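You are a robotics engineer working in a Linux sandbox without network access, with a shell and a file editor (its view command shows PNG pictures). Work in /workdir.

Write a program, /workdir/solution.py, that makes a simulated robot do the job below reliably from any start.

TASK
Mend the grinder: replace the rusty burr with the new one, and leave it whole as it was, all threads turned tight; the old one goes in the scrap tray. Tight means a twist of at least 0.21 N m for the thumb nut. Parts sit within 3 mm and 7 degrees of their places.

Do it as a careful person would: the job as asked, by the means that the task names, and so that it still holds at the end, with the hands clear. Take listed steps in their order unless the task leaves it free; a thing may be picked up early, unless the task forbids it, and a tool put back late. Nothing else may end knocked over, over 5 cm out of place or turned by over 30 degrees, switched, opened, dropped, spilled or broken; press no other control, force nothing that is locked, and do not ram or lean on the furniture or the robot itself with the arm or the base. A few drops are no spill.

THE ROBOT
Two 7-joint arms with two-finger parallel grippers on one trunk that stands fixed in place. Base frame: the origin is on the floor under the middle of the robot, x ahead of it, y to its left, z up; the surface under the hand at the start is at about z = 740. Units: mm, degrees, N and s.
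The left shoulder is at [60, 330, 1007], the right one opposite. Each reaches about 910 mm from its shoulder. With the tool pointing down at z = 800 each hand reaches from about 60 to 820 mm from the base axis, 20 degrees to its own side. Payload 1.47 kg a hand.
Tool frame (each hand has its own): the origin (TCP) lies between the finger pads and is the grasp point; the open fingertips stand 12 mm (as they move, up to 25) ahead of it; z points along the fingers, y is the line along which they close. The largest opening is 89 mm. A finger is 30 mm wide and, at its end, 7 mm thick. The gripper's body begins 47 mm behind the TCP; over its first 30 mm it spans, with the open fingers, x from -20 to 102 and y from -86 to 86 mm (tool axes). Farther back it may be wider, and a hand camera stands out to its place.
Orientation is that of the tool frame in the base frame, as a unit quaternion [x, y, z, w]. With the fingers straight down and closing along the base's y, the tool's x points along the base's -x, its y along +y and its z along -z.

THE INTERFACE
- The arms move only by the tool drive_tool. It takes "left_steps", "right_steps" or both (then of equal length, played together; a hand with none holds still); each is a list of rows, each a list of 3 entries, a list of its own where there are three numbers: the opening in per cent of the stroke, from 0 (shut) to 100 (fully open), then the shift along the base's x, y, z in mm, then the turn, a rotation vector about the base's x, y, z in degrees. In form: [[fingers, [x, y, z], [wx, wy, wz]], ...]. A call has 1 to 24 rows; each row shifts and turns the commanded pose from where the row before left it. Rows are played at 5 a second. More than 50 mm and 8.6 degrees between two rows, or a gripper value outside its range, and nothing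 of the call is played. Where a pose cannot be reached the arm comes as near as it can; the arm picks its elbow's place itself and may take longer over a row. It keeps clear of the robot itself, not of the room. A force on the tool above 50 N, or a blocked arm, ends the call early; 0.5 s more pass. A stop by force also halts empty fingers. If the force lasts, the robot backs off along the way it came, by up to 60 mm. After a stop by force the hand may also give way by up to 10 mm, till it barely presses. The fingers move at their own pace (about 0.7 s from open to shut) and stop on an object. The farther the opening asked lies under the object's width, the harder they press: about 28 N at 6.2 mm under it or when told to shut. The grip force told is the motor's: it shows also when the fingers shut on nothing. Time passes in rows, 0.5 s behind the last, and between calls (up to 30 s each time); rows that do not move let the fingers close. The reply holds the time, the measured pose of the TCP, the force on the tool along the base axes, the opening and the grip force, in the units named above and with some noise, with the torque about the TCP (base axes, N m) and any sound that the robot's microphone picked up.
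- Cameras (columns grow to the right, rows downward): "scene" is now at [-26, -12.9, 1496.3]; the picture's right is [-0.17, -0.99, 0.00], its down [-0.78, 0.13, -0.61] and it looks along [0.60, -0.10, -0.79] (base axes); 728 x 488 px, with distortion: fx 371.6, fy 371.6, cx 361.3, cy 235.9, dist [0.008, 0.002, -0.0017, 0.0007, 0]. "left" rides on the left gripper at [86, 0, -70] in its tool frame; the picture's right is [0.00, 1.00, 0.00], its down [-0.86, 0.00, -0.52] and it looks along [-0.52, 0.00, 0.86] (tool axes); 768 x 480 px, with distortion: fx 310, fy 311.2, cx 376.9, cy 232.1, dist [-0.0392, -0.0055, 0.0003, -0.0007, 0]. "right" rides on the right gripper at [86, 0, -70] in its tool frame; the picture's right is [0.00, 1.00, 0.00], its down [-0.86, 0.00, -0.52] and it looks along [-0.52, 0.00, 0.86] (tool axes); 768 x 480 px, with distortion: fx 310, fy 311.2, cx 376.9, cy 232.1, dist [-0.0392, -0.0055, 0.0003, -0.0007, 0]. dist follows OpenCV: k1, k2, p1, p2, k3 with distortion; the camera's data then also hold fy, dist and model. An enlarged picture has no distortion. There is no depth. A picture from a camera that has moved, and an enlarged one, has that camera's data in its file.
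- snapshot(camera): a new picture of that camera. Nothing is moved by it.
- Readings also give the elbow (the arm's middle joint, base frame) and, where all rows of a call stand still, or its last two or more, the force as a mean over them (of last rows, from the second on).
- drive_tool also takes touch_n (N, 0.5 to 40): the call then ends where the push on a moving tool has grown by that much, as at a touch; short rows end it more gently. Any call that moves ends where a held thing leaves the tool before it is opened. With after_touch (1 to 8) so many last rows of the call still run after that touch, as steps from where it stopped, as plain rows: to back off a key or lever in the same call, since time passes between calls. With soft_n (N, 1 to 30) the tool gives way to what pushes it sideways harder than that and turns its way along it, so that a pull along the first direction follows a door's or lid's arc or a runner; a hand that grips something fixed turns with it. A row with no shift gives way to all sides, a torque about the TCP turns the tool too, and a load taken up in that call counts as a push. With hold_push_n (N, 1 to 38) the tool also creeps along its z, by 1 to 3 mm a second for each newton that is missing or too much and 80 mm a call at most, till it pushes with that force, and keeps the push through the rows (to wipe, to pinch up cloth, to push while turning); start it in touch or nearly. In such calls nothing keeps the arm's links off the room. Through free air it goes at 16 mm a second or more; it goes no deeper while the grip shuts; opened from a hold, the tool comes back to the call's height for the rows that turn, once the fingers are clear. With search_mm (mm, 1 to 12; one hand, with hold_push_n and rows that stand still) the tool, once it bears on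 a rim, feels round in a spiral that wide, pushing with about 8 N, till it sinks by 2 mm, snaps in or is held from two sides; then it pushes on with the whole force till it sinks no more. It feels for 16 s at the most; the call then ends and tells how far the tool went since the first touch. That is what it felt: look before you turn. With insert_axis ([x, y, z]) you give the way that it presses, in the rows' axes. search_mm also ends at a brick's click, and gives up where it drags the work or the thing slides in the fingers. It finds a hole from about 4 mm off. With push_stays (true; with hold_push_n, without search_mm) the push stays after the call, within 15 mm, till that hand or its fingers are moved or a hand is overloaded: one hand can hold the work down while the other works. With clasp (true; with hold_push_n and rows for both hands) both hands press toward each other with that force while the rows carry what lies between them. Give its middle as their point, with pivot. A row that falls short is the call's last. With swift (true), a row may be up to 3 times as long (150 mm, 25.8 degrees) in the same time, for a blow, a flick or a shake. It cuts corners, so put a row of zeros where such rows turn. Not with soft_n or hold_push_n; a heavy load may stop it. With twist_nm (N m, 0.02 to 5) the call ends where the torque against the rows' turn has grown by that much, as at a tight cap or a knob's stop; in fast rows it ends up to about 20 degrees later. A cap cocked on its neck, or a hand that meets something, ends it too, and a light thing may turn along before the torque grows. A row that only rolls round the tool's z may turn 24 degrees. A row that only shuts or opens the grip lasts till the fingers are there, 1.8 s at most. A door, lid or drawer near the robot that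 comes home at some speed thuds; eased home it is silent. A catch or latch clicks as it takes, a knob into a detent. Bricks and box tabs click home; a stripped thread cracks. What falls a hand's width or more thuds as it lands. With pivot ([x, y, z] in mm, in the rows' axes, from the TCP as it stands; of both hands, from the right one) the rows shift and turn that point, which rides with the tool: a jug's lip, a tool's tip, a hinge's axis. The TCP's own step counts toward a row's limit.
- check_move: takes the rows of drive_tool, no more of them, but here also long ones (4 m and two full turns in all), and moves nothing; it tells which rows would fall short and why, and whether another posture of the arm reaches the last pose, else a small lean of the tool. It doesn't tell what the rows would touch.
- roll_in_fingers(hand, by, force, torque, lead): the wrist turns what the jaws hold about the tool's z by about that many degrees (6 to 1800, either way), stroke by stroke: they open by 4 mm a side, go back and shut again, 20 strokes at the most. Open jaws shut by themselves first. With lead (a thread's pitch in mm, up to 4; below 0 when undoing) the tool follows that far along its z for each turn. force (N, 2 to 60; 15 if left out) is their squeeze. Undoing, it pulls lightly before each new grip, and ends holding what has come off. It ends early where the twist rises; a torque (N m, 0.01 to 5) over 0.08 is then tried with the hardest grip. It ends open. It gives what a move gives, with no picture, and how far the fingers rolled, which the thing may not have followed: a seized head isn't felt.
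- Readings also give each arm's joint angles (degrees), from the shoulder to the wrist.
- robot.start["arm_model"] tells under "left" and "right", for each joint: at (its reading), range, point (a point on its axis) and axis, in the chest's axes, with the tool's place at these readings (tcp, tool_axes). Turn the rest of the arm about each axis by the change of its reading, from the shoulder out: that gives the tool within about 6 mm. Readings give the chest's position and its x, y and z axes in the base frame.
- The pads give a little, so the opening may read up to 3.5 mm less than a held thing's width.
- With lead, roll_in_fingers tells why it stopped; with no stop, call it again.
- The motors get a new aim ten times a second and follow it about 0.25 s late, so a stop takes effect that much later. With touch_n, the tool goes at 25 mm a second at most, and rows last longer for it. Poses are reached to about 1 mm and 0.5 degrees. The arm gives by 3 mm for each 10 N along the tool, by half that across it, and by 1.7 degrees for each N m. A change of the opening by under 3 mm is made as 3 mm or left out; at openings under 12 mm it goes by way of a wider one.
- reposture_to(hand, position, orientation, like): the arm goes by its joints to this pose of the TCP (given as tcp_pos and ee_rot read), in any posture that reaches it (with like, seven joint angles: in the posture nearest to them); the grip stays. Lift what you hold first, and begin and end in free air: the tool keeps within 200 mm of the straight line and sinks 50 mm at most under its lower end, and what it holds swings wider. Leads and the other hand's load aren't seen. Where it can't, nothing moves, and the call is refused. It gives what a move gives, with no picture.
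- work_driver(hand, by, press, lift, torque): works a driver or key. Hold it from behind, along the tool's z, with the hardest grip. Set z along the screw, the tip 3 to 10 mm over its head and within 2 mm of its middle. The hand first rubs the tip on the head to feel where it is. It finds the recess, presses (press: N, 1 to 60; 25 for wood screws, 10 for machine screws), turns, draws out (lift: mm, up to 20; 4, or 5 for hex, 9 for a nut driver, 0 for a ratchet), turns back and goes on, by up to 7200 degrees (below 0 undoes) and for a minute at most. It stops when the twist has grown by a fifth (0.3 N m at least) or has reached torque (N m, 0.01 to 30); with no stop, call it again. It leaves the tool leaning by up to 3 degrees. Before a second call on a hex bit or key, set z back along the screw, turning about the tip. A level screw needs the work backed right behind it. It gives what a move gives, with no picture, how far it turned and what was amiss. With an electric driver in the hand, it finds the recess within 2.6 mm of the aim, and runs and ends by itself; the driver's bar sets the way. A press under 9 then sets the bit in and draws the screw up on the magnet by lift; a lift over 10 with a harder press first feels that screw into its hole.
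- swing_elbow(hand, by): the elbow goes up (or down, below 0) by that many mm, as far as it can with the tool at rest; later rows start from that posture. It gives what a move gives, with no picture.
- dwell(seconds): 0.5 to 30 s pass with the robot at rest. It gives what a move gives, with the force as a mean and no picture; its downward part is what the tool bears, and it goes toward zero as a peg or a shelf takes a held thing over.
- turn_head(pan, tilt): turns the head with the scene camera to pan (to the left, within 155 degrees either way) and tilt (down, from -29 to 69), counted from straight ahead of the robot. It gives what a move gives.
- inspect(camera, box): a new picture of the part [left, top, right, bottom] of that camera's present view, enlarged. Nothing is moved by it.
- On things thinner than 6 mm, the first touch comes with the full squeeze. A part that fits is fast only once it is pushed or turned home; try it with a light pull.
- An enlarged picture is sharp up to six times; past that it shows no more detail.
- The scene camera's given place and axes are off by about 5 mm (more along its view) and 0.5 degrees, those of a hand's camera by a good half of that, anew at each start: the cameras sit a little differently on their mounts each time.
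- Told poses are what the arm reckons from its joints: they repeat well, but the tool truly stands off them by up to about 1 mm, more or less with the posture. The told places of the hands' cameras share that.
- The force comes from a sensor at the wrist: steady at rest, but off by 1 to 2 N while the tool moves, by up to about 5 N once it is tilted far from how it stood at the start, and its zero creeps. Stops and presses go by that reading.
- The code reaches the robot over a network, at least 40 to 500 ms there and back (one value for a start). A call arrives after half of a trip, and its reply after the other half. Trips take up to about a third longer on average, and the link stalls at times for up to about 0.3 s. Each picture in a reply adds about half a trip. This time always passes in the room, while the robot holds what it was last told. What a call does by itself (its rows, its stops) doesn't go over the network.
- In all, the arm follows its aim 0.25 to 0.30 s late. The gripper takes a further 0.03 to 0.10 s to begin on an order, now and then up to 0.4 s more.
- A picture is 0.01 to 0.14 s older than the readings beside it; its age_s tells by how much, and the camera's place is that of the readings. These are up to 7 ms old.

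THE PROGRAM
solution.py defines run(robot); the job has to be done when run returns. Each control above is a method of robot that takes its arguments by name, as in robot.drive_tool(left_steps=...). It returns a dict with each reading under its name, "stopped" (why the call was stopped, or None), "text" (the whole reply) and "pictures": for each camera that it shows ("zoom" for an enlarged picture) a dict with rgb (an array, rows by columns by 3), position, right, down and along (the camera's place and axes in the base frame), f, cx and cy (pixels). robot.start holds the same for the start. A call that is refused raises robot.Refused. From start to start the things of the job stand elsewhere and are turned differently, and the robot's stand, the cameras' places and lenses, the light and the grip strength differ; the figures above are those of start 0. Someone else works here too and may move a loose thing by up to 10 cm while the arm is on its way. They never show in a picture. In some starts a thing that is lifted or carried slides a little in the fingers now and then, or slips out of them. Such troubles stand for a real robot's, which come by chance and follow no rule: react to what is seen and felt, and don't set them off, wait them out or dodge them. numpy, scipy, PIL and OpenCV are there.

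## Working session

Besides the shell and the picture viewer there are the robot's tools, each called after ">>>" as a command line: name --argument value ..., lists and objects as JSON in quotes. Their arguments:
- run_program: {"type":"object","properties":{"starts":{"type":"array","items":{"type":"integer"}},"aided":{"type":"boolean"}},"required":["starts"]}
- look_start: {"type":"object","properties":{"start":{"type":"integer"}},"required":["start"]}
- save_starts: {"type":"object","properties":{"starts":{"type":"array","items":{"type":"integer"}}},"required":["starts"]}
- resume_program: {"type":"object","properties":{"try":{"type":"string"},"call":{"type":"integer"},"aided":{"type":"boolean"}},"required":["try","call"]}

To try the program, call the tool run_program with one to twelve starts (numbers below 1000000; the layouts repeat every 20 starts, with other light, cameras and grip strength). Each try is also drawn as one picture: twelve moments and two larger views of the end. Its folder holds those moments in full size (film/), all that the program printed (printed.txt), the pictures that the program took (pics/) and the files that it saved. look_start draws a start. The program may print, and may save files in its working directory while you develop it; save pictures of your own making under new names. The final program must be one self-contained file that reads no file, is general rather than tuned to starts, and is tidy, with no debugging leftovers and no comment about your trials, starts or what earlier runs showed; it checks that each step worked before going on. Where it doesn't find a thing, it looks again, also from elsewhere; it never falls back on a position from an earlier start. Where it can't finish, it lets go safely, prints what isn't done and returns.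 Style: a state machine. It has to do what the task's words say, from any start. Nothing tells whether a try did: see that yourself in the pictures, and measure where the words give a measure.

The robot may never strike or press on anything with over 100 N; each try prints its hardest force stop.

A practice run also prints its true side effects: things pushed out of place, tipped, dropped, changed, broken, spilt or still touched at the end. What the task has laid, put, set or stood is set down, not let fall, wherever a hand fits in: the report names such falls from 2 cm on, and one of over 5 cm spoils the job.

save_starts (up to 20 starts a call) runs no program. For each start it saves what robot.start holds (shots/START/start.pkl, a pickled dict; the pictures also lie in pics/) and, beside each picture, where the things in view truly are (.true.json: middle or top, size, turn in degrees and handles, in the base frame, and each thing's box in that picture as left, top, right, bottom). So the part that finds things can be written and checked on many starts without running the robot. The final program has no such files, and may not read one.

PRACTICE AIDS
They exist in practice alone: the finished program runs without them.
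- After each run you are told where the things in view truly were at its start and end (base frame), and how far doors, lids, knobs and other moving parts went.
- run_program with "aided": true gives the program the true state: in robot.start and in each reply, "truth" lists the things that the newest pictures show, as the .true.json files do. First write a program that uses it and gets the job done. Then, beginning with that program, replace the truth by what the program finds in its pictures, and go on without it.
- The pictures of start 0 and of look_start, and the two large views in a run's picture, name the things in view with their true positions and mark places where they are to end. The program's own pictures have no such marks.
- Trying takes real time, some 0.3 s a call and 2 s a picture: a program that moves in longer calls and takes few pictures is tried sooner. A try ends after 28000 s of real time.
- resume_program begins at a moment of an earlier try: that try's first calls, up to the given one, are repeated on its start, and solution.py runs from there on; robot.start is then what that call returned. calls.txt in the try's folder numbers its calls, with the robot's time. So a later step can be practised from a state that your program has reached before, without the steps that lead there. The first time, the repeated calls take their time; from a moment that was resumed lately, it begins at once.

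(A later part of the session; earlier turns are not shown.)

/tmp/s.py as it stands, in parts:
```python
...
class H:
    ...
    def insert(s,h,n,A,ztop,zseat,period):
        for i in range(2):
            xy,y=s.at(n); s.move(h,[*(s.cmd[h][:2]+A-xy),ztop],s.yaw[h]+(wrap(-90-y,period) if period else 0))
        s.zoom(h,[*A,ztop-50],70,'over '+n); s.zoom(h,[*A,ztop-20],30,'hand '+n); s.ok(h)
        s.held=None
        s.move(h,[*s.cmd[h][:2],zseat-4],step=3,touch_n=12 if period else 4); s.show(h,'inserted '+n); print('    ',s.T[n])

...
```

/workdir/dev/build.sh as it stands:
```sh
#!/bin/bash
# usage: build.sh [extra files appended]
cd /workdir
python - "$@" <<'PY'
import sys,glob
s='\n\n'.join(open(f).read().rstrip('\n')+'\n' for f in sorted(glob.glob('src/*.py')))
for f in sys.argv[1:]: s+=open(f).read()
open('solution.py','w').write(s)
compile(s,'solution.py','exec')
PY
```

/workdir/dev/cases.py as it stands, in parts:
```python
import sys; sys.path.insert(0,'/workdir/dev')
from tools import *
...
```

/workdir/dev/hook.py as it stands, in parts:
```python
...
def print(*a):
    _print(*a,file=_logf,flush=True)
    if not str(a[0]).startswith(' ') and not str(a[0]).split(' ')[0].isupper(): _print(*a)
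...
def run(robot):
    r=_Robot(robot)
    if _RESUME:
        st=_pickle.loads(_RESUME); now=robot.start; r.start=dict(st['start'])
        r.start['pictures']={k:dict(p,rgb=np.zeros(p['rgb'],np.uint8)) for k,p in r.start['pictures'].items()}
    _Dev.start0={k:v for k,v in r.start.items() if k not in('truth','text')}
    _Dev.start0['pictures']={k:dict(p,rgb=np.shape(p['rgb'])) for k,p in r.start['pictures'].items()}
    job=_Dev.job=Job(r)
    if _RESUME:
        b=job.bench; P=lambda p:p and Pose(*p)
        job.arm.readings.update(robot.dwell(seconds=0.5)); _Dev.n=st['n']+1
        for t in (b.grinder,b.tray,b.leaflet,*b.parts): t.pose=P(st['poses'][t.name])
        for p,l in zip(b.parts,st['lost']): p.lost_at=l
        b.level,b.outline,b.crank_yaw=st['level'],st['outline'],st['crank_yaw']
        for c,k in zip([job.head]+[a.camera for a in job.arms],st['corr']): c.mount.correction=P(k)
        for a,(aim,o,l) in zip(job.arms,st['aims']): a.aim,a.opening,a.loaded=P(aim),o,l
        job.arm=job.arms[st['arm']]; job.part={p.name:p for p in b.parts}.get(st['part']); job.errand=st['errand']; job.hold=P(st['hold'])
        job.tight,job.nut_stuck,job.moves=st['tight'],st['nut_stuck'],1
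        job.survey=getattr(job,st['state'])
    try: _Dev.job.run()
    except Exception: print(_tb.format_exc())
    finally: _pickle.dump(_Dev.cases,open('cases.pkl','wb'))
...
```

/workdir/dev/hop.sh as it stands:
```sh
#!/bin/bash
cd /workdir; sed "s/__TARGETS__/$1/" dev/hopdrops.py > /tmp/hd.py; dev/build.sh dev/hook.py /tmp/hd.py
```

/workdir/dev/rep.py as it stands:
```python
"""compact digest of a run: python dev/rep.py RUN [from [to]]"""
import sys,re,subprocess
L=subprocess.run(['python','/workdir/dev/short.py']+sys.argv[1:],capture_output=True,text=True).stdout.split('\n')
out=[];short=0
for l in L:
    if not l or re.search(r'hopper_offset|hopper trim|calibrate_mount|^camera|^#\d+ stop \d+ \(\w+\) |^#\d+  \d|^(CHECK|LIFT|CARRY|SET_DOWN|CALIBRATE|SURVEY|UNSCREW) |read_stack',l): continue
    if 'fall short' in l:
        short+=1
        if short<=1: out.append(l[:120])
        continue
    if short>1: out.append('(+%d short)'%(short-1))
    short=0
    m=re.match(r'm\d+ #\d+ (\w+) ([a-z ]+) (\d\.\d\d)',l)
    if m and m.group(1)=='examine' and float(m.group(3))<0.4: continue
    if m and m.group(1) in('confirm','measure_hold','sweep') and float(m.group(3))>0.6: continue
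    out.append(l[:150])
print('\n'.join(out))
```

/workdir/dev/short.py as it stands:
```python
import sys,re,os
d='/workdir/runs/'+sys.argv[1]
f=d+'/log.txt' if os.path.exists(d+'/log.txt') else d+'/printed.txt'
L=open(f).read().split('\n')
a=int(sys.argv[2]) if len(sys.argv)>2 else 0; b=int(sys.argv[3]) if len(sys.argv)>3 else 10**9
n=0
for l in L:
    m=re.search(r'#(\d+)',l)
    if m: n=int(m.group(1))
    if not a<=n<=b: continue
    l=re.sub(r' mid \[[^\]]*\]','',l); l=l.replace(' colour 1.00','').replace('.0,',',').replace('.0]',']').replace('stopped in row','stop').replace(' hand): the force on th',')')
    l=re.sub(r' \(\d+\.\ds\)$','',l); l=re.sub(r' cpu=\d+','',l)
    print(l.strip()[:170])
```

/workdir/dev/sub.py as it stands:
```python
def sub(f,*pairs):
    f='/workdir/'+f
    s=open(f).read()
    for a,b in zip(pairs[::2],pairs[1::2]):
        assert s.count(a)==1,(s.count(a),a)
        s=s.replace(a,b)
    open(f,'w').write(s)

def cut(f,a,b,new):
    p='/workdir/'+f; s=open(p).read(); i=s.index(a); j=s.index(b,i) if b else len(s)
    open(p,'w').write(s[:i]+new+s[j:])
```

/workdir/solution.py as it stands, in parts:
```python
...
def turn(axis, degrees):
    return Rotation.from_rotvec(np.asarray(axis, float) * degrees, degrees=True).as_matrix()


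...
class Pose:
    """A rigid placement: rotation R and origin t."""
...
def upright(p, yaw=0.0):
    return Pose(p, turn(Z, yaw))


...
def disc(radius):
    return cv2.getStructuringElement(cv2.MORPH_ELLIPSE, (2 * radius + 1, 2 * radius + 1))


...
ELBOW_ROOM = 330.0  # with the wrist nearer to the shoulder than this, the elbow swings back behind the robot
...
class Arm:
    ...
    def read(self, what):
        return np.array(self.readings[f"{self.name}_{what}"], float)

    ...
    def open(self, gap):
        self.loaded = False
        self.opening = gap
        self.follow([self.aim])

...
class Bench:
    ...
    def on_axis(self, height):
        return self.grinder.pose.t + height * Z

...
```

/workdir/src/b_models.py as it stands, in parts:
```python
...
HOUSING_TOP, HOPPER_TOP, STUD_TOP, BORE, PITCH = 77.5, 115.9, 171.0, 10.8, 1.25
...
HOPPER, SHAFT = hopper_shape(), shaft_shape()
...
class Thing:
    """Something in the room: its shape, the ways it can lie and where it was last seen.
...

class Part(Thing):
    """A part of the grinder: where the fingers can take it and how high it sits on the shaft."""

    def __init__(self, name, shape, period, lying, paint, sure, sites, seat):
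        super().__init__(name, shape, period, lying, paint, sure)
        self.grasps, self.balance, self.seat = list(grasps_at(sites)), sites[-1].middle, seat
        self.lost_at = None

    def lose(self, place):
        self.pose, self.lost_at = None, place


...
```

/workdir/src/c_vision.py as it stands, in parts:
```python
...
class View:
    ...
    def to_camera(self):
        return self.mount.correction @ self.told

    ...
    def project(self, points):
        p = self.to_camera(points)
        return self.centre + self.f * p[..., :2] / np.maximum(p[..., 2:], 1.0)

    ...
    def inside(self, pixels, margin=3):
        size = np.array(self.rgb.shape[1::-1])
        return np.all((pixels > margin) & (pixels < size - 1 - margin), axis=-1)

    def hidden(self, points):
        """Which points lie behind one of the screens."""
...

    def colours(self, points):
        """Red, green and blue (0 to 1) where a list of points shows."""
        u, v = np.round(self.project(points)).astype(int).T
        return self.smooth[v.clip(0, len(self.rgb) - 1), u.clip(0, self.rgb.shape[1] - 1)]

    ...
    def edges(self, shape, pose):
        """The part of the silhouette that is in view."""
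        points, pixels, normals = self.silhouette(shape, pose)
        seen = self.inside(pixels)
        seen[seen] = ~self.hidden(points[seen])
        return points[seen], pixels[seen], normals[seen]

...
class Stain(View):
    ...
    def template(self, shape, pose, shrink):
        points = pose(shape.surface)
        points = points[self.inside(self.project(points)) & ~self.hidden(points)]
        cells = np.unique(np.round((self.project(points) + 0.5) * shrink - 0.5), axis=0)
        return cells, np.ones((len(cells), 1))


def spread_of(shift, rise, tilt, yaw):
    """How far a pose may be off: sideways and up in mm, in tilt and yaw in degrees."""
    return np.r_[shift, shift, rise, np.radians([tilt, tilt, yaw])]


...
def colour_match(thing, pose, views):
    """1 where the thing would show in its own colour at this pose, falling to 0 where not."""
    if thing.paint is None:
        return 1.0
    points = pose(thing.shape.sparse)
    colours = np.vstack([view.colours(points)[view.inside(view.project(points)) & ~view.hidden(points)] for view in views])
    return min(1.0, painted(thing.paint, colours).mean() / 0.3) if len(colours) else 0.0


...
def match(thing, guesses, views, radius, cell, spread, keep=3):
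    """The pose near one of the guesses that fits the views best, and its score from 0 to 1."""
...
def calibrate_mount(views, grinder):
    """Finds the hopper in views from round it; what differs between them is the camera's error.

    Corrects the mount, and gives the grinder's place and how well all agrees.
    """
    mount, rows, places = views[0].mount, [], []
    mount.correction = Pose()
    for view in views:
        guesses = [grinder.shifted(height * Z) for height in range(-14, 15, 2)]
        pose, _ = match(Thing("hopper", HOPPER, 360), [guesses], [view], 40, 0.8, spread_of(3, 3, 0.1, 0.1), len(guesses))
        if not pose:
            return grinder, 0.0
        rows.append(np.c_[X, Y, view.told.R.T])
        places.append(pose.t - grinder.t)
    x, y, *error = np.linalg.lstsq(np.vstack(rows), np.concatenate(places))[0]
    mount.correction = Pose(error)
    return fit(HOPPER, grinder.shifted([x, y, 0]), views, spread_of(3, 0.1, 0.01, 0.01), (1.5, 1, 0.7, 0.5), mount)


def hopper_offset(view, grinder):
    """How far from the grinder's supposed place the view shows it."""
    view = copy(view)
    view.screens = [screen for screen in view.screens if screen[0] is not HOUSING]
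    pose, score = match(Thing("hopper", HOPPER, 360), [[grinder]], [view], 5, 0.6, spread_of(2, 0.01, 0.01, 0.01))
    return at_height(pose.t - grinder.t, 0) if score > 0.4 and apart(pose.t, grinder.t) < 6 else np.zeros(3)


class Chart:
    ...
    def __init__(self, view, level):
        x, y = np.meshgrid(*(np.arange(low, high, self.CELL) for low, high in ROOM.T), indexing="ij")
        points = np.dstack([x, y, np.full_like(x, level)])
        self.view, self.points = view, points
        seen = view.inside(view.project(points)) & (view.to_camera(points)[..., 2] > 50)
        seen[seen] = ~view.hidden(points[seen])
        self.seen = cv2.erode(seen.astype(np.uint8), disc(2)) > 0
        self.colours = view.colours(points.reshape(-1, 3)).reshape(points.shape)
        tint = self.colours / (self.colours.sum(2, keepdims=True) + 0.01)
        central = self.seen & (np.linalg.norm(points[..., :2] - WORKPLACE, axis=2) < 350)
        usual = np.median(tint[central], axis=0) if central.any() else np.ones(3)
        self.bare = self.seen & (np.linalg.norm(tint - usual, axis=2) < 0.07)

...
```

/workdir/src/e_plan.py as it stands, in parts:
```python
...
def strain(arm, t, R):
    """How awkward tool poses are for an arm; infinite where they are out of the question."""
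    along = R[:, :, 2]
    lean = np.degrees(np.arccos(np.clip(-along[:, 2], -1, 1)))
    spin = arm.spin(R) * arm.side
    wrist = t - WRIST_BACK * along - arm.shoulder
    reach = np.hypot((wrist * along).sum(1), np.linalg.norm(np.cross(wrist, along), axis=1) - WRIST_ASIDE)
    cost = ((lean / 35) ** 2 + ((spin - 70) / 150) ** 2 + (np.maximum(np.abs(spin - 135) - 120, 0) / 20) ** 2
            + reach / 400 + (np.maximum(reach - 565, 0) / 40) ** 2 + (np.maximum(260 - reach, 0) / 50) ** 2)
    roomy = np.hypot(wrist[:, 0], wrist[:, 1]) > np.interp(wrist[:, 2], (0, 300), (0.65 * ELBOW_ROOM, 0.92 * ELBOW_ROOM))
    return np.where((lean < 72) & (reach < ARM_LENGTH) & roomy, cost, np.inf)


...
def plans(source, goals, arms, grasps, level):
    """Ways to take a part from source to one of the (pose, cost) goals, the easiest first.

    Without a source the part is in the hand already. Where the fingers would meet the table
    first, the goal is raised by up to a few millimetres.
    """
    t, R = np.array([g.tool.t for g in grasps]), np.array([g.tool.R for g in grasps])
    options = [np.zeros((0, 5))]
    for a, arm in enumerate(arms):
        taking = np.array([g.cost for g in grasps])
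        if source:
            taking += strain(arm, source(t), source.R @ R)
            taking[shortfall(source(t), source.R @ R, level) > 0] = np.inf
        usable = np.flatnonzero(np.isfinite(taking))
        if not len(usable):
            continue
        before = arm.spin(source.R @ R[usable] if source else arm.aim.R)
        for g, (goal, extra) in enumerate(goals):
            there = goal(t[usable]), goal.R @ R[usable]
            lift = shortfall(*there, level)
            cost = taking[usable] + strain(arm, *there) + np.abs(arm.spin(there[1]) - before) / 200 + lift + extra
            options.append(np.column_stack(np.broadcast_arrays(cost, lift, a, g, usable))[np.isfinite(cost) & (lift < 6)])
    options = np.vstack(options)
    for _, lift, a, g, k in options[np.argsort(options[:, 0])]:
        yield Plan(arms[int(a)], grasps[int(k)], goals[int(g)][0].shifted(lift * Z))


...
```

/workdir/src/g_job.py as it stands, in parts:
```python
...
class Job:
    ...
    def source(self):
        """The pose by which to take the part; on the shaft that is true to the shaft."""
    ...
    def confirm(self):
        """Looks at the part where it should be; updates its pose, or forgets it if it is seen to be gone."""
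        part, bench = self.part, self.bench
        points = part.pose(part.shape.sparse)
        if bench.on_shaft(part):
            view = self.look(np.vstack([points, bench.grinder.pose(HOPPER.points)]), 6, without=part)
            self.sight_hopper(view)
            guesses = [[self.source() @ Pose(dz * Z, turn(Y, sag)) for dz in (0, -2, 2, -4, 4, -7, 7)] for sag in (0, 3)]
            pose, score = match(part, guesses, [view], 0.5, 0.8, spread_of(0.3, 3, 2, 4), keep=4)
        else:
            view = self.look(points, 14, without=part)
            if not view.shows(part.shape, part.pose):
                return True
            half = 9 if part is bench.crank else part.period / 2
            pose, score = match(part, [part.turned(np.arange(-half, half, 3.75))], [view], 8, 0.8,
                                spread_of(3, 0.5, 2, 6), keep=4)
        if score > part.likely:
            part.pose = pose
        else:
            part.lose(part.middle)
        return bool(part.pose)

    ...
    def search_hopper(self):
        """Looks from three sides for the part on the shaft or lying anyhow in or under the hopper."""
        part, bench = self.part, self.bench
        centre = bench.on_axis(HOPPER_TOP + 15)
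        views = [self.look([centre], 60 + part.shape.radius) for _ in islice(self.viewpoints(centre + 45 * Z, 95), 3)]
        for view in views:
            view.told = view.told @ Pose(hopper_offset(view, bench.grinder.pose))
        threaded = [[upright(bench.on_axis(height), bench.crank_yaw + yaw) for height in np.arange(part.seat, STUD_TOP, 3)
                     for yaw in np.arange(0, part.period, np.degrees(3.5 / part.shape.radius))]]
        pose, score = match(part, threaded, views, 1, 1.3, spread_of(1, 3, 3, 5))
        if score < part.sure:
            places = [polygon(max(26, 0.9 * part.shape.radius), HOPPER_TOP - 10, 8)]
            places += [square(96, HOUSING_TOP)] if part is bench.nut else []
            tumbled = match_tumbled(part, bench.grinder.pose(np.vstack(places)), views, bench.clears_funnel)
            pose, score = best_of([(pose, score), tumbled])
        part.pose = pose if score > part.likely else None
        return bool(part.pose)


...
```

```bash
cd /workdir && cat > dev/resume.py <<'EOF'
"""python dev/resume.py RUN:N [RUN:N ...] [extra .py files]: builds solution.py to go on from the saved states"""
import sys,glob,subprocess
fs=[glob.glob('/workdir/runs/%s/state_%s_*.pkl'%tuple(a.split(':')))[0] for a in sys.argv[1:] if ':' in a]
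open('/tmp/res.py','w').write('_RESUME=%r\n'%[open(f,'rb').read() for f in fs])
subprocess.run(['/workdir/dev/build.sh','dev/hook.py','/tmp/res.py']+[a for a in sys.argv[1:] if ':' not in a])
print(fs)
EOF
python - <<'EOF'
import sys; sys.path.insert(0,'/workdir/dev')
from sub import *
sub('dev/hook.py',"st=_pickle.loads(_RESUME); now=robot.start;","now=robot.start; st=min(map(_pickle.loads,_RESUME),key=lambda s:sum(np.linalg.norm(s['aims'][i][0][0]-now[h+'_tcp_pos']) for i,h in enumerate(('left','right'))));")
EOF
python dev/resume.py 030_start2:310 030_start3:406 030_start4:157 030_start7:242 030_start11:100
```

```text
['/workdir/runs/030_start2/state_310_find.pkl', '/workdir/runs/030_start3/state_406_find.pkl', '/workdir/runs/030_start4/state_157_find.pkl', '/workdir/runs/030_start7/state_242_find.pkl', '/workdir/runs/030_start11/state_100_find.pkl']
```

>>> resume_program --try "030_start7" --call 242 --aided true

```text
start 7: the program ran to its end; ended at 787 s after 198 calls; force stops 0; side effects: none; picture: runs/031_start7/film.png
truly, at the start (base frame, mm): burr middle [535.0, 191.0, 768.0], turned -89.0 degrees; grinder crank middle [570.0, 2.0, 897.0], turned -90.0 degrees; thumb nut middle [570.0, 40.0, 903.0], turned -90.0 degrees; rusty burr middle [570.0, 40.0, 848.0], turned -90.0 degrees; scrap top [619.0, -183.0, 744.0], turned -97.0 degrees
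truly, at the end (base frame, mm): burr middle [570.0, 40.0, 848.0], turned -90.0 degrees; grinder crank middle [570.0, 3.0, 897.0], turned -91.0 degrees; thumb nut middle [570.0, 40.0, 903.0], turned 159.0 degrees; rusty burr middle [617.0, -183.0, 772.0], turned -90.0 degrees; scrap top [619.0, -183.0, 744.0], turned -97.0 degrees
The thumb nut slipped out of the fingers.
The grinder is mended.
```

>>> resume_program --try "030_start11" --call 100 --aided true

```text
start 11: the program ran to its end; ended at 631 s after 227 calls; force stops 0; side effects: none; picture: runs/032_start11/film.png
truly, at the start (base frame, mm): burr middle [528.0, 78.0, 768.0], turned -138.0 degrees; grinder crank middle [570.0, -98.0, 897.0], turned -90.0 degrees; thumb nut middle [570.0, -60.0, 903.0], turned -90.0 degrees; rusty burr middle [570.0, -60.0, 848.0], turned -90.0 degrees; scrap top [568.0, -288.0, 744.0], turned -106.0 degrees; scrap tray middle [568.0, -288.0, 751.0], turned -106.0 degrees
truly, at the end (base frame, mm): burr middle [570.0, -60.0, 848.0], turned 180.0 degrees; grinder crank middle [569.0, -97.0, 897.0], turned -91.0 degrees; thumb nut middle [570.0, -60.0, 903.0], turned -79.0 degrees; rusty burr middle [568.0, -286.0, 772.0], turned -91.0 degrees; scrap top [568.0, -288.0, 744.0], turned -106.0 degrees; scrap tray middle [568.0, -288.0, 751.0], turned -106.0 degrees
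The grinder is mended.
```

>>> resume_program --try "030_start4" --call 157 --aided true

```text
start 4: the program ran to its end; ended at 862 s after 264 calls; force stops 0; side effects: none; picture: runs/033_start4/film.png
truly, at the start (base frame, mm): burr middle [520.0, 227.0, 768.0], turned 56.0 degrees; grinder crank middle [570.0, 2.0, 897.0], turned -90.0 degrees; thumb nut middle [570.0, 40.0, 903.0], turned -90.0 degrees; rusty burr middle [570.0, 40.0, 848.0], turned -90.0 degrees; scrap top [489.0, -161.0, 744.0], turned -80.0 degrees; scrap tray middle [489.0, -161.0, 751.0], turned -80.0 degrees
truly, at the end (base frame, mm): burr middle [570.0, 39.0, 848.0], turned 90.0 degrees; grinder crank middle [570.0, 3.0, 897.0], turned -91.0 degrees; thumb nut middle [570.0, 40.0, 903.0], turned 67.0 degrees; rusty burr middle [492.0, -158.0, 772.0], turned -90.0 degrees; scrap top [489.0, -161.0, 744.0], turned -80.0 degrees; scrap tray middle [489.0, -161.0, 751.0], turned -80.0 degrees
The thumb nut slipped out of the fingers.
The thumb nut slipped out of the fingers.
The grinder is mended.
```

```bash
cd /workdir && for r in 031_start7 032_start11 033_start4; do echo "=== $r"; python dev/rep.py $r | cut -c1-150 | grep -v "^MOUNT\|^plan.*from - " | head -60; done
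```

```text
=== 031_start7
FIND #243 t=417 left thumb nut None
m003 #252 search_hopper thumb nut 0.04 [569.1 40.2 896.9 yaw -78.2 tilt 0.5] colour 0.24 TRUE [545, 61, 855] yaw -46.0 tilt 165
m004 #252 match_tumbled thumb nut 0.72 [541.6 64.3 843.7 yaw -76.2 tilt 14.9] TRUE [545, 61, 855] yaw -46.0 tilt 165
m005 #252 match_tumbled thumb nut 0.72 [545.7 61.2 862.7 yaw -46.3 tilt 164.7] TRUE [545, 61, 855] yaw -46.0 tilt 165
m006 #252 match_tumbled thumb nut 0.71 [541.6 64.5 843.8 yaw 15.1 tilt 15.6] TRUE [545, 61, 855] yaw -46.0 tilt 165
m007 #252 match_tumbled thumb nut 0.71 [541.6 64.2 843.7 yaw -14.9 tilt 14.5] TRUE [545, 61, 855] yaw -46.0 tilt 165
m008 #252 match_tumbled thumb nut 0.58 [540.9 64.9 844.5 yaw -17.7 tilt 21.1] TRUE [545, 61, 855] yaw -46.0 tilt 165
m009 #252 match_tumbled thumb nut 0.72 [545.7 61.2 862.7 yaw 165.3 tilt 164.6] TRUE [545, 61, 855] yaw -46.0 tilt 165
m010 #252 match_tumbled thumb nut 0.50 [541.4 66.5 845.8 yaw -43.7 tilt 25.1] TRUE [545, 61, 855] yaw -46.0 tilt 165
m011 #252 match_tumbled thumb nut 0.72 [545.7 61.2 862.7 yaw -14.9 tilt 164.5] TRUE [545, 61, 855] yaw -46.0 tilt 165
m012 #252 match_tumbled thumb nut 0.35 [545.6 61.1 862.3 yaw -32.5 tilt 149.8] TRUE [545, 61, 855] yaw -46.0 tilt 165
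m013 #252 match_tumbled thumb nut 0.39 [545.5 61.2 862.0 yaw -58.0 tilt 148.7] TRUE [545, 61, 855] yaw -46.0 tilt 165
m014 #252 match_tumbled thumb nut 0.34 [536.8 61.1 848.8 yaw 35.4 tilt 50.4] TRUE [545, 61, 855] yaw -46.0 tilt 165
m015 #252 match_tumbled thumb nut 0.25 [538.9 59.6 863.8 yaw -172.4 tilt 147.8] TRUE [545, 61, 855] yaw -46.0 tilt 165
m016 #252 match_tumbled thumb nut 0.23 [545.4 61.1 862.8 yaw -14.6 tilt 126.9] TRUE [545, 61, 855] yaw -46.0 tilt 165
m017 #252 match_tumbled thumb nut 0.23 [545.8 60.8 859.0 yaw -6.8 tilt 125.4] TRUE [545, 61, 855] yaw -46.0 tilt 165
m018 #252 match_tumbled thumb nut 0.27 [540.5 58.4 864.4 yaw -145.8 tilt 151.4] TRUE [545, 61, 855] yaw -46.0 tilt 165
m019 #252 match_tumbled thumb nut 0.33 [548.2 64.3 846.5 yaw -172.8 tilt 29.8] TRUE [545, 61, 855] yaw -46.0 tilt 165
m020 #252 match_tumbled thumb nut 0.72 [545.7 61.2 862.7 yaw -76.3 tilt 164.6] TRUE [545, 61, 855] yaw -46.0 tilt 165
m021 #252 match_tumbled thumb nut 0.71 [541.5 64.2 843.7 yaw -45.5 tilt 15] TRUE [545, 61, 855] yaw -46.0 tilt 165
m022 #252 match_tumbled thumb nut 0.72 [545.7 61.2 862.7 yaw -14.9 tilt 164.5] TRUE [545, 61, 855] yaw -46.0 tilt 165
m023 #252 match_tumbled thumb nut 0.72 [545.7 61.2 862.7 yaw -14.7 tilt 164.6] TRUE [545, 61, 855] yaw -46.0 tilt 165
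m024 #252 match_tumbled thumb nut 0.20 [544.1 63.1 858.1 yaw 37.7 tilt 125.9] TRUE [545, 61, 855] yaw -46.0 tilt 165
m025 #252 match_tumbled thumb nut 0.22 [548.9 65.5 849.6 yaw -160.7 tilt 30.6] TRUE [545, 61, 855] yaw -46.0 tilt 165
TAKE #252 t=426 left crank table
plan left from [570.  41. 906.] spin 89 lean 0 to [370. 127. 770.] spin 90 lean 0 goal [370.0 127.3 740.5 yaw -90.0 tilt 0] cost 0.0
TAKE #269 t=482 left thumb nut table
plan left from [548.  63. 886.] spin 119 lean 15 to [468. 196. 778.] spin 105 lean 0 goal [470.0 190.0 755.5 yaw -30.0 tilt 180] cost 7.9
m033 #277 confirm thumb nut 0.55 [546.4 60.7 862.7 yaw -14.7 tilt 165.2] TRUE [545, 61, 855] yaw -46.0 tilt 165
TAKE #290 t=517 left crank shaft
plan left from [369. 128. 770.] spin 89 lean 1 to [569.  41. 906.] spin 90 lean 0 goal [569.4 41.0 876.5 yaw -90.2 tilt 0] cost 0.0
TAKE #309 t=542 left thumb nut shaft
plan left from [459. 177. 768.] spin 223 lean 60 to [490. 190. 772.] spin 180 lean 30 goal [477.5 190.0 755.4 yaw -90.0 tilt 90] cost 5.9
The thumb nut slipped out of the fingers.
RECOVER #324 t=566 left thumb nut shaft
FIND #327 t=574 left thumb nut None
strays #328 hand [[464, 186]]  TRUE [467, 186, 755] yaw -89.0 tilt 90
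m047 #331 examine thumb nut 0.71 [473.5 186.9 754.9 yaw -88.8 tilt 90] TRUE [467, 186, 755] yaw -89.0 tilt 90
TAKE #331 t=578 left thumb nut shaft
plan left from [446. 186. 774.] spin 1 lean 30 to [405.   8. 768.] spin 105 lean 60 goal [410.0 -10.0 740.5 yaw -60.0 tilt 0] cost 3.9
TAKE #337 t=586 left thumb nut shaft
plan right from [452. 181. 777.] spin -3 lean 32 to [404. -31. 768.] spin -105 lean 60 goal [410.0 -10.0 745.1 yaw 90.0 tilt 0] cost 3.2
#354 stop 9 (right hand): the force on t 24 [402.3, -30.6, 765.3] F [0, 1.3, -0.2] T [-0.04, 0, -0.04] gap 28.8 J7 48.9
TAKE #358 t=619 right thumb nut shaft
plan left from [409.  -9. 772.] spin 74 lean 0 to [569.  41. 925.] spin 75 lean 0 goal [569.4 40.8 896.5 yaw 89.8 tilt 0] cost 0.4
#379 stop 10 (left hand): the force on t 15 [570.1, 39.8, 935.9] F [-0.4, 0, 0.3] T [0.04, -0.05, 0.01] gap 28.8 J7 -69.3
SCREW #380 t=656 left thumb nut shaft
#424 stop 2 (left hand): the torque grew 20 [570.2, 40.4, 925.6] F [0.7, 0, 0.3] T [0.04, -0.03, -0.07] gap 28.8 J7 100.2
TIGHTEN #424 t=765 left thumb nut shaft
FINISH #439 t=781 left thumb nut shaft
The grinder is mended.
=== 032_start11
FIND #101 t=211 right thumb nut None
m003 #110 search_hopper thumb nut 0.06 [569.0 -61.2 896.3 yaw -90.0 tilt 0.2] colour 0.29 TRUE [537, -49, 855] yaw -5.0 tilt 152
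m004 #110 match_tumbled thumb nut 0.60 [539.2 -50.5 861.5 yaw -5.8 tilt 152.3] TRUE [537, -49, 855] yaw -5.0 tilt 152
m005 #110 match_tumbled thumb nut 0.61 [539.2 -50.5 861.5 yaw -5.3 tilt 152.4] TRUE [537, -49, 855] yaw -5.0 tilt 152
m006 #110 match_tumbled thumb nut 0.61 [539.2 -50.5 861.5 yaw -5.2 tilt 152.4] TRUE [537, -49, 855] yaw -5.0 tilt 152
m007 #110 match_tumbled thumb nut 0.59 [539.2 -50.4 861.4 yaw 25.3 tilt 152.3] TRUE [537, -49, 855] yaw -5.0 tilt 152
m008 #110 match_tumbled thumb nut 0.61 [539.2 -50.4 861.5 yaw -38.7 tilt 152.2] TRUE [537, -49, 855] yaw -5.0 tilt 152
m009 #110 match_tumbled thumb nut 0.69 [530.6 -47.3 844.0 yaw -39.9 tilt 27.6] TRUE [537, -49, 855] yaw -5.0 tilt 152
m010 #110 match_tumbled thumb nut 0.71 [530.7 -47.2 844.1 yaw -5.0 tilt 27.3] TRUE [537, -49, 855] yaw -5.0 tilt 152
m011 #110 match_tumbled thumb nut 0.70 [530.6 -47.2 844.1 yaw -4.5 tilt 27.5] TRUE [537, -49, 855] yaw -5.0 tilt 152
m012 #110 match_tumbled thumb nut 0.60 [539.2 -50.5 861.5 yaw -5.8 tilt 152.3] TRUE [537, -49, 855] yaw -5.0 tilt 152
m013 #110 match_tumbled thumb nut 0.28 [538.4 -46.3 860.6 yaw 60.2 tilt 149.8] TRUE [537, -49, 855] yaw -5.0 tilt 152
m014 #110 match_tumbled thumb nut 0.23 [530.2 -46.3 861.9 yaw 148.7 tilt 151.2] TRUE [537, -49, 855] yaw -5.0 tilt 152
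m015 #110 match_tumbled thumb nut 0.31 [525.6 -45.5 847.8 yaw -10.4 tilt 50.8] TRUE [537, -49, 855] yaw -5.0 tilt 152
m016 #110 match_tumbled thumb nut 0.25 [537.4 -52.9 844.5 yaw 142.1 tilt 28.9] TRUE [537, -49, 855] yaw -5.0 tilt 152
m017 #110 match_tumbled thumb nut 0.18 [523.3 -39.2 847.7 yaw -58.4 tilt 75.2] TRUE [537, -49, 855] yaw -5.0 tilt 152
m018 #110 match_tumbled thumb nut 0.23 [529.6 -48.0 861.3 yaw 151.5 tilt 151.1] TRUE [537, -49, 855] yaw -5.0 tilt 152
m019 #110 match_tumbled thumb nut 0.21 [525.3 -48.4 861.6 yaw -171.1 tilt 127.5] TRUE [537, -49, 855] yaw -5.0 tilt 152
m020 #110 match_tumbled thumb nut 0.71 [530.5 -47.2 844.1 yaw -4.4 tilt 28] TRUE [537, -49, 855] yaw -5.0 tilt 152
m021 #110 match_tumbled thumb nut 0.71 [530.7 -47.2 844.0 yaw -5.0 tilt 27.3] TRUE [537, -49, 855] yaw -5.0 tilt 152
m022 #110 match_tumbled thumb nut 0.71 [530.7 -47.1 844.1 yaw -4.9 tilt 27.6] TRUE [537, -49, 855] yaw -5.0 tilt 152
m023 #110 match_tumbled thumb nut 0.39 [528.0 -49.6 844.9 yaw 28.8 tilt 36] TRUE [537, -49, 855] yaw -5.0 tilt 152
m024 #110 match_tumbled thumb nut 0.26 [538.4 -51.9 841.4 yaw 150.1 tilt 28.9] TRUE [537, -49, 855] yaw -5.0 tilt 152
m025 #110 match_tumbled thumb nut 0.24 [538.8 -50.5 861.6 yaw 22.7 tilt 127.3] TRUE [537, -49, 855] yaw -5.0 tilt 152
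TAKE #110 t=221 right crank table
plan right from [569. -61. 905.] spin -90 lean 0 to [370. -73. 769.] spin -90 lean 0 goal [370.0 -72.7 740.3 yaw -90.0 tilt 0] cost 0.0
#125 stop 7 (right hand): the force on t 24 [371.5, -71.4, 767.2] F [0, 0.3, -0.2] T [-0.08, 0.03, -0.01] gap 25.9 J7 -39.4
TAKE #129 t=279 right thumb nut table
plan right from [537. -49. 882.] spin -22 lean 28 to [402.  38. 772.] spin -45 lean 0 goal [410.0 30.0 755.3 yaw -30.0 tilt 180] cost 7.9
#145 stop 7 (right hand): the force on t 24 [396.9, 34.6, 771.4] F [0.6, 0.6, -0.5] T [-0.08, 0.06, 0] gap 28.8 J7 -104.7
TAKE #149 t=309 right rusty burr tray
plan right from [569. -61. 881.] spin -90 lean 0 to [ 566. -287.  805.] spin -90 lean 0 goal [566.4 -286.9 744.3 yaw -90.0 tilt 0] cost 0.0
#165 stop 7 (right hand): the force on t 24 [568.2, -286, 805.7] F [0.2, 0.6, -2.2] T [-0.1, 0.05, 0] gap 24.0 J7 -81.3
TAKE #169 t=338 right new burr shaft
plan right from [526.  78. 801.] spin -48 lean 0 to [569. -61. 881.] spin -90 lean 0 goal [569.1 -60.8 820.3 yaw -0.1 tilt 0] cost 0.0
TAKE #188 t=370 right crank shaft
plan right from [370. -73. 769.] spin -90 lean 0 to [569. -61. 905.] spin -90 lean 0 goal [569.0 -60.6 876.3 yaw -90.1 tilt 0] cost 0.0
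TAKE #207 t=396 right thumb nut shaft
plan left from [393.  27. 768.] spin 194 lean 60 to [450.  90. 771.] spin 180 lean 30 goal [437.5 90.0 755.1 yaw -90.0 tilt 90] cost 5.9
TAKE #229 t=432 left thumb nut shaft
plan left from [411.  91. 772.] spin -0 lean 30 to [406.   6. 768.] spin 105 lean 60 goal [410.0 -10.0 741.2 yaw -60.0 tilt 0] cost 2.5
TAKE #251 t=469 left thumb nut shaft
plan right from [412.  -8. 769.] spin -76 lean 0 to [569. -60. 925.] spin -75 lean 0 goal [568.9 -60.3 896.3 yaw -60.1 tilt 0] cost 0.4
#270 stop 12 (right hand): the force on  15 [570.1, -61.3, 932.9] F [0.7, 1.1, -0.1] T [-0.19, 0.12, 0.01] gap 28.8 J7 -73.1
SCREW #271 t=505 right thumb nut shaft
#310 stop 20 (right hand): the torque gr 20 [570.3, -61.4, 925.9] F [0.8, 1.6, -0.3] T [-0.11, 0.03, -0.05] gap 28.8 J7 101.9
TIGHTEN #310 t=606 right thumb nut shaft
FINISH #326 t=626 right thumb nut shaft
The grinder is mended.
=== 033_start4
FIND #158 t=339 right thumb nut None
m003 #171 search_hopper thumb nut 0.04 [569.8 40.9 901.2 yaw -76.9 tilt 0.7] colour 0.25 TRUE [549, 17, 855] yaw 118.0 tilt 169
m004 #171 match_tumbled thumb nut 0.70 [546.0 16.8 843.1 yaw -3.3 tilt 11] TRUE [549, 17, 855] yaw 118.0 tilt 169
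m005 #171 match_tumbled thumb nut 0.71 [549.2 18.9 862.3 yaw 58.6 tilt 168.5] TRUE [549, 17, 855] yaw 118.0 tilt 169
m006 #171 match_tumbled thumb nut 0.70 [545.8 16.8 843.1 yaw 59.4 tilt 11.4] TRUE [549, 17, 855] yaw 118.0 tilt 169
m007 #171 match_tumbled thumb nut 0.70 [546.1 16.8 843.2 yaw -2.8 tilt 10.6] TRUE [549, 17, 855] yaw 118.0 tilt 169
m008 #171 match_tumbled thumb nut 0.71 [549.2 18.9 862.4 yaw 178.0 tilt 168.5] TRUE [549, 17, 855] yaw 118.0 tilt 169
m009 #171 match_tumbled thumb nut 0.70 [549.2 18.9 862.4 yaw -3.1 tilt 168.5] TRUE [549, 17, 855] yaw 118.0 tilt 169
m010 #171 match_tumbled thumb nut 0.67 [545.8 16.9 843.2 yaw -60.0 tilt 11.2] TRUE [549, 17, 855] yaw 118.0 tilt 169
m011 #171 match_tumbled thumb nut 0.44 [548.7 17.0 843.2 yaw 178.7 tilt 6.8] TRUE [549, 17, 855] yaw 118.0 tilt 169
m012 #171 match_tumbled thumb nut 0.66 [549.2 18.9 862.4 yaw -58.5 tilt 168.6] TRUE [549, 17, 855] yaw 118.0 tilt 169
m013 #171 match_tumbled thumb nut 0.44 [544.3 14.3 845.3 yaw 26.7 tilt 25.1] TRUE [549, 17, 855] yaw 118.0 tilt 169
m014 #171 match_tumbled thumb nut 0.24 [542.9 15.9 863.5 yaw -154.9 tilt 150.6] TRUE [549, 17, 855] yaw 118.0 tilt 169
m015 #171 match_tumbled thumb nut 0.26 [550.1 12.9 862.1 yaw -76.7 tilt 148.6] TRUE [549, 17, 855] yaw 118.0 tilt 169
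m016 #171 match_tumbled thumb nut 0.23 [549.0 17.9 859.9 yaw 148.2 tilt 146.3] TRUE [549, 17, 855] yaw 118.0 tilt 169
m017 #171 match_tumbled thumb nut 0.23 [548.0 18.3 860.3 yaw 172.0 tilt 145.7] TRUE [549, 17, 855] yaw 118.0 tilt 169
m018 #171 match_tumbled thumb nut 0.36 [549.2 18.8 861.7 yaw 20.5 tilt 153.2] TRUE [549, 17, 855] yaw 118.0 tilt 169
m019 #171 match_tumbled thumb nut 0.26 [545.9 13.2 861.7 yaw -129.0 tilt 150.4] TRUE [549, 17, 855] yaw 118.0 tilt 169
m020 #171 match_tumbled thumb nut 0.70 [549.2 18.9 862.3 yaw -2.5 tilt 168.9] TRUE [549, 17, 855] yaw 118.0 tilt 169
m021 #171 match_tumbled thumb nut 0.69 [546.0 16.6 843.1 yaw 56.7 tilt 11.2] TRUE [549, 17, 855] yaw 118.0 tilt 169
m022 #171 match_tumbled thumb nut 0.71 [549.2 18.9 862.3 yaw 58.7 tilt 168.3] TRUE [549, 17, 855] yaw 118.0 tilt 169
m023 #171 match_tumbled thumb nut 0.71 [549.2 18.9 862.3 yaw -3.1 tilt 168.5] TRUE [549, 17, 855] yaw 118.0 tilt 169
m024 #171 match_tumbled thumb nut 0.33 [551.2 20.6 846.0 yaw -155.5 tilt 29.2] TRUE [549, 17, 855] yaw 118.0 tilt 169
m025 #171 match_tumbled thumb nut 0.37 [545.8 22.7 845.5 yaw -96.0 tilt 32.7] TRUE [549, 17, 855] yaw 118.0 tilt 169
TAKE #171 t=359 right thumb nut table
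plan left from [552.  21. 879.] spin 43 lean 26 to [351. -49. 773.] spin 45 lean 15 goal [350.0 -50.0 755.2 yaw 60.0 tilt 180] cost 5.9
#183 stop 6 (left hand): the held thing  6 [553.8, 21.6, 910.8] F [1, -1.1, 0.3] T [0.15, 0.13, -0.09] gap 0.0 J7 -117.9
The thumb nut slipped out of the fingers.
RECOVER #183 t=406 left thumb nut table
FIND #186 t=412 left thumb nut None
m031 #195 search_hopper thumb nut 0.07 [567.6 42.9 896.0 yaw -77.0 tilt 0.3] colour 0.52 TRUE [550, 21, 855] yaw 122.0 tilt 179
m032 #195 match_tumbled thumb nut 0.70 [550.2 22.0 863.2 yaw -177.2 tilt 177.7] TRUE [550, 21, 855] yaw 122.0 tilt 179
m033 #195 match_tumbled thumb nut 0.66 [549.4 21.4 843.6 yaw 3.2 tilt 3.9] TRUE [550, 21, 855] yaw 122.0 tilt 179
m034 #195 match_tumbled thumb nut 0.70 [550.2 21.9 863.2 yaw 62.9 tilt 177.5] TRUE [550, 21, 855] yaw 122.0 tilt 179
m035 #195 match_tumbled thumb nut 0.66 [549.3 21.4 843.7 yaw 3.4 tilt 4.1] TRUE [550, 21, 855] yaw 122.0 tilt 179
m036 #195 match_tumbled thumb nut 0.66 [549.3 21.4 843.7 yaw 63.0 tilt 4] TRUE [550, 21, 855] yaw 122.0 tilt 179
m037 #195 match_tumbled thumb nut 0.70 [550.2 21.9 863.2 yaw 3.3 tilt 177.4] TRUE [550, 21, 855] yaw 122.0 tilt 179
m038 #195 match_tumbled thumb nut 0.68 [549.3 21.8 843.6 yaw -57.9 tilt 3.1] TRUE [550, 21, 855] yaw 122.0 tilt 179
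m039 #195 match_tumbled thumb nut 0.70 [550.2 21.9 863.2 yaw -57.9 tilt 177.2] TRUE [550, 21, 855] yaw 122.0 tilt 179
m040 #195 match_tumbled thumb nut 0.66 [550.0 21.6 843.7 yaw -176.9 tilt 1.7] TRUE [550, 21, 855] yaw 122.0 tilt 179
m041 #195 match_tumbled thumb nut 0.66 [549.7 21.4 843.6 yaw 123.5 tilt 2.7] TRUE [550, 21, 855] yaw 122.0 tilt 179
m042 #195 match_tumbled thumb nut 0.25 [547.6 17.3 865.1 yaw -130.5 tilt 152] TRUE [550, 21, 855] yaw 122.0 tilt 179
m043 #195 match_tumbled thumb nut 0.23 [544.4 21.7 862.5 yaw -168.4 tilt 148.4] TRUE [550, 21, 855] yaw 122.0 tilt 179
m044 #195 match_tumbled thumb nut 0.28 [549.3 16.5 864.9 yaw -133.5 tilt 149.8] TRUE [550, 21, 855] yaw 122.0 tilt 179
m045 #195 match_tumbled thumb nut 0.69 [550.2 21.9 863.2 yaw -178.5 tilt 177.6] TRUE [550, 21, 855] yaw 122.0 tilt 179
m046 #195 match_tumbled thumb nut 0.69 [550.1 21.9 863.1 yaw -178.6 tilt 178] TRUE [550, 21, 855] yaw 122.0 tilt 179
m047 #195 match_tumbled thumb nut 0.22 [535.9 10.6 855.2 yaw 81.8 tilt 73.9] TRUE [550, 21, 855] yaw 122.0 tilt 179
m048 #195 match_tumbled thumb nut 0.67 [549.4 21.6 843.6 yaw -176.7 tilt 3] TRUE [550, 21, 855] yaw 122.0 tilt 179
m049 #195 match_tumbled thumb nut 0.70 [550.2 22.0 863.2 yaw 2.8 tilt 177.6] TRUE [550, 21, 855] yaw 122.0 tilt 179
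m050 #195 match_tumbled thumb nut 0.67 [549.3 21.4 843.7 yaw 62.3 tilt 3.9] TRUE [550, 21, 855] yaw 122.0 tilt 179
m051 #195 match_tumbled thumb nut 0.70 [550.2 21.9 863.2 yaw 3.3 tilt 177.4] TRUE [550, 21, 855] yaw 122.0 tilt 179
m052 #195 match_tumbled thumb nut 0.31 [554.7 23.7 846.0 yaw -157.6 tilt 32.3] TRUE [550, 21, 855] yaw 122.0 tilt 179
m053 #195 match_tumbled thumb nut 0.33 [554.7 20.4 846.8 yaw 167.0 tilt 31.2] TRUE [550, 21, 855] yaw 122.0 tilt 179
TAKE #195 t=421 left thumb nut table
plan left from [551.  23. 879.] spin 48 lean 17 to [351. -49. 771.] spin 45 lean 15 goal [350.0 -50.0 755.2 yaw -0.0 tilt 180] cost 3.9
#206 stop 6 (left hand): the held thing  6 [550.3, 22.3, 906.5] F [0.4, -0.5, 1] T [0.1, 0.03, -0.03] gap 0.0 J7 -110.6
The thumb nut slipped out of the fingers.
RECOVER #206 t=467 left thumb nut table
FIND #209 t=473 left thumb nut None
m059 #218 search_hopper thumb nut 0.07 [567.6 42.9 896.1 yaw -76.8 tilt 0.4] colour 0.51 TRUE [552, 20, 855] yaw 121.0 tilt 178
```

```bash
cd /workdir && python - <<'EOF'
import sys; sys.path.insert(0,'dev')
from sub import *
sub('src/c_vision.py','''    colours = np.vstack([view.colours(points)[view.inside(view.project(points)) & ~view.hidden(points)] for view in views])
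''','''    colours = np.vstack([view.colours(points)[view.sees(points)] for view in views])
''','''        points = points[self.inside(self.project(points)) & ~self.hidden(points)]
        cells = np.unique(np.round((self.project(points) + 0.5) * shrink - 0.5), axis=0)
''','''        cells = np.unique(np.round((self.project(points[self.sees(points)]) + 0.5) * shrink - 0.5), axis=0)
''','''    def colours(self, points):''','''    def sees(self, points):
        """Which points are in the picture and in plain sight."""
        seen = self.inside(self.project(points)) & (self.to_camera(points)[..., 2] > 20)
        seen[seen] = ~self.hidden(points[seen])
        return seen

    def colours(self, points):''','''        seen = self.inside(pixels)
        seen[seen] = ~self.hidden(points[seen])
        return points[seen], pixels''','''        seen = self.sees(points)
        return points[seen], pixels''','''        seen = view.inside(view.project(points)) & (view.to_camera(points)[..., 2] > 50)
        seen[seen] = ~view.hidden(points[seen])
        self.seen = cv2.erode(seen.astype(np.uint8), disc(2)) > 0
''','''        self.seen = cv2.erode(view.sees(points).astype(np.uint8), disc(2)) > 0
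''','''        pose, _ = match(Thing("hopper", HOPPER, 360), [guesses], [view], 40, 0.8, spread_of(3, 3, 0.1, 0.1), len(guesses))
''','''        pose, _ = match(LANDMARK, [guesses], [view], 40, 0.8, spread_of(3, 3, 0.1, 0.1), len(guesses))
''','''match(Thing("hopper", HOPPER, 360), [[grinder]]''','''match(LANDMARK, [[grinder]]''')
sub('src/b_models.py','''class Part(Thing):''','''LANDMARK = Thing("hopper", HOPPER, 360)  # what the cameras are trued on


class Part(Thing):''')
sub('src/e_plan.py','''    roomy = np.hypot(wrist[:, 0], wrist[:, 1]) > np.interp(wrist[:, 2], (0, 300), (0.65 * ELBOW_ROOM, 0.92 * ELBOW_ROOM))
''','''    roomy = np.hypot(wrist[:, 0], wrist[:, 1]) > ELBOW_ROOM * np.interp(wrist[:, 2], (0, 300), (0.65, 0.92))
''','''            options.append(np.column_stack(np.broadcast_arrays(cost, lift, a, g, usable))[np.isfinite(cost) & (lift < 6)])
''','''            table = np.column_stack(np.broadcast_arrays(cost, lift, a, g, usable))
            options.append(table[np.isfinite(cost) & (lift < 6)])
''')
sub('src/g_job.py','''            guesses = [[self.source() @ Pose(dz * Z, turn(Y, sag)) for dz in (0, -2, 2, -4, 4, -7, 7)] for sag in (0, 3)]
''','''            guesses = [[self.source() @ Pose(rise * Z, turn(Y, sag)) for rise in (0, -2, 2, -4, 4, -7, 7)]
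                       for sag in (0, 3)]
''','''        threaded = [[upright(bench.on_axis(height), bench.crank_yaw + yaw) for height in np.arange(part.seat, STUD_TOP, 3)
                     for yaw in np.arange(0, part.period, np.degrees(3.5 / part.shape.radius))]]
        pose, score = match(part, threaded, views''','''        yaws = bench.crank_yaw + np.arange(0, part.period, np.degrees(3.5 / part.shape.radius))
        threaded = [upright(bench.on_axis(z), yaw) for z, yaw in product(np.arange(part.seat, STUD_TOP, 3), yaws)]
        pose, score = match(part, [threaded], views''')
s=open('dev/rep.py').read()
s=s.replace("    if m and m.group(1)=='examine'","    if m and m.group(1) in('match_tumbled','<listcomp>'):\n        if out and 'match_tumbled' in out[-1]:\n            if float(re.search(r' (\\d\\.\\d\\d) ',out[-1]).group(1))<float(m.group(3)): out[-1]=l[:150]\n            continue\n    if m and m.group(1)=='examine'")
open('dev/rep.py','w').write(s)
EOF
dev/build.sh; awk 'length>120{print FILENAME": "FNR": "length}' src/*.py; python - <<'EOF'
import ast,re,collections
src=open('/workdir/solution.py').read(); t=ast.parse(src)
uses=collections.Counter()
for n in ast.walk(t):
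    if isinstance(n,ast.Name) and isinstance(n.ctx,ast.Load): uses[n.id]+=1
    if isinstance(n,ast.Attribute) and isinstance(n.ctx,ast.Load): uses[n.attr]+=1
for n in ast.walk(t):
    names=[]
    if isinstance(n,(ast.FunctionDef,ast.ClassDef)): names=[n.name]
    if isinstance(n,(ast.Import,ast.ImportFrom)): names=[a.asname or a.name for a in n.names]
    if isinstance(n,ast.Name) and isinstance(n.ctx,ast.Store): names=[n.id]
    if isinstance(n,ast.Attribute) and isinstance(n.ctx,ast.Store): names=[n.attr]
    for x in names:
        if not uses[x] and not x.startswith('_'): print('unused',x,n.lineno)
for f in ast.walk(t):
    if isinstance(f,ast.FunctionDef):
        loads={n.id for n in ast.walk(f) if isinstance(n,ast.Name) and isinstance(n.ctx,ast.Load)}
        for n in ast.walk(f):
            if isinstance(n,ast.Name) and isinstance(n.ctx,ast.Store) and n.id not in loads and n.id!='_': print('local unused',f.name,n.id)
        for a in f.args.args:
            if a.arg not in loads and a.arg!='self': print('arg unused',f.name,a.arg)
EOF
```

```text
unused swing 53
arg unused is_brass value
arg unused is_black hue
arg unused is_black saturation
arg unused is_rust value
arg unused is_red value
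arg unused is_grey hue
local unused regrip_nut bench
```

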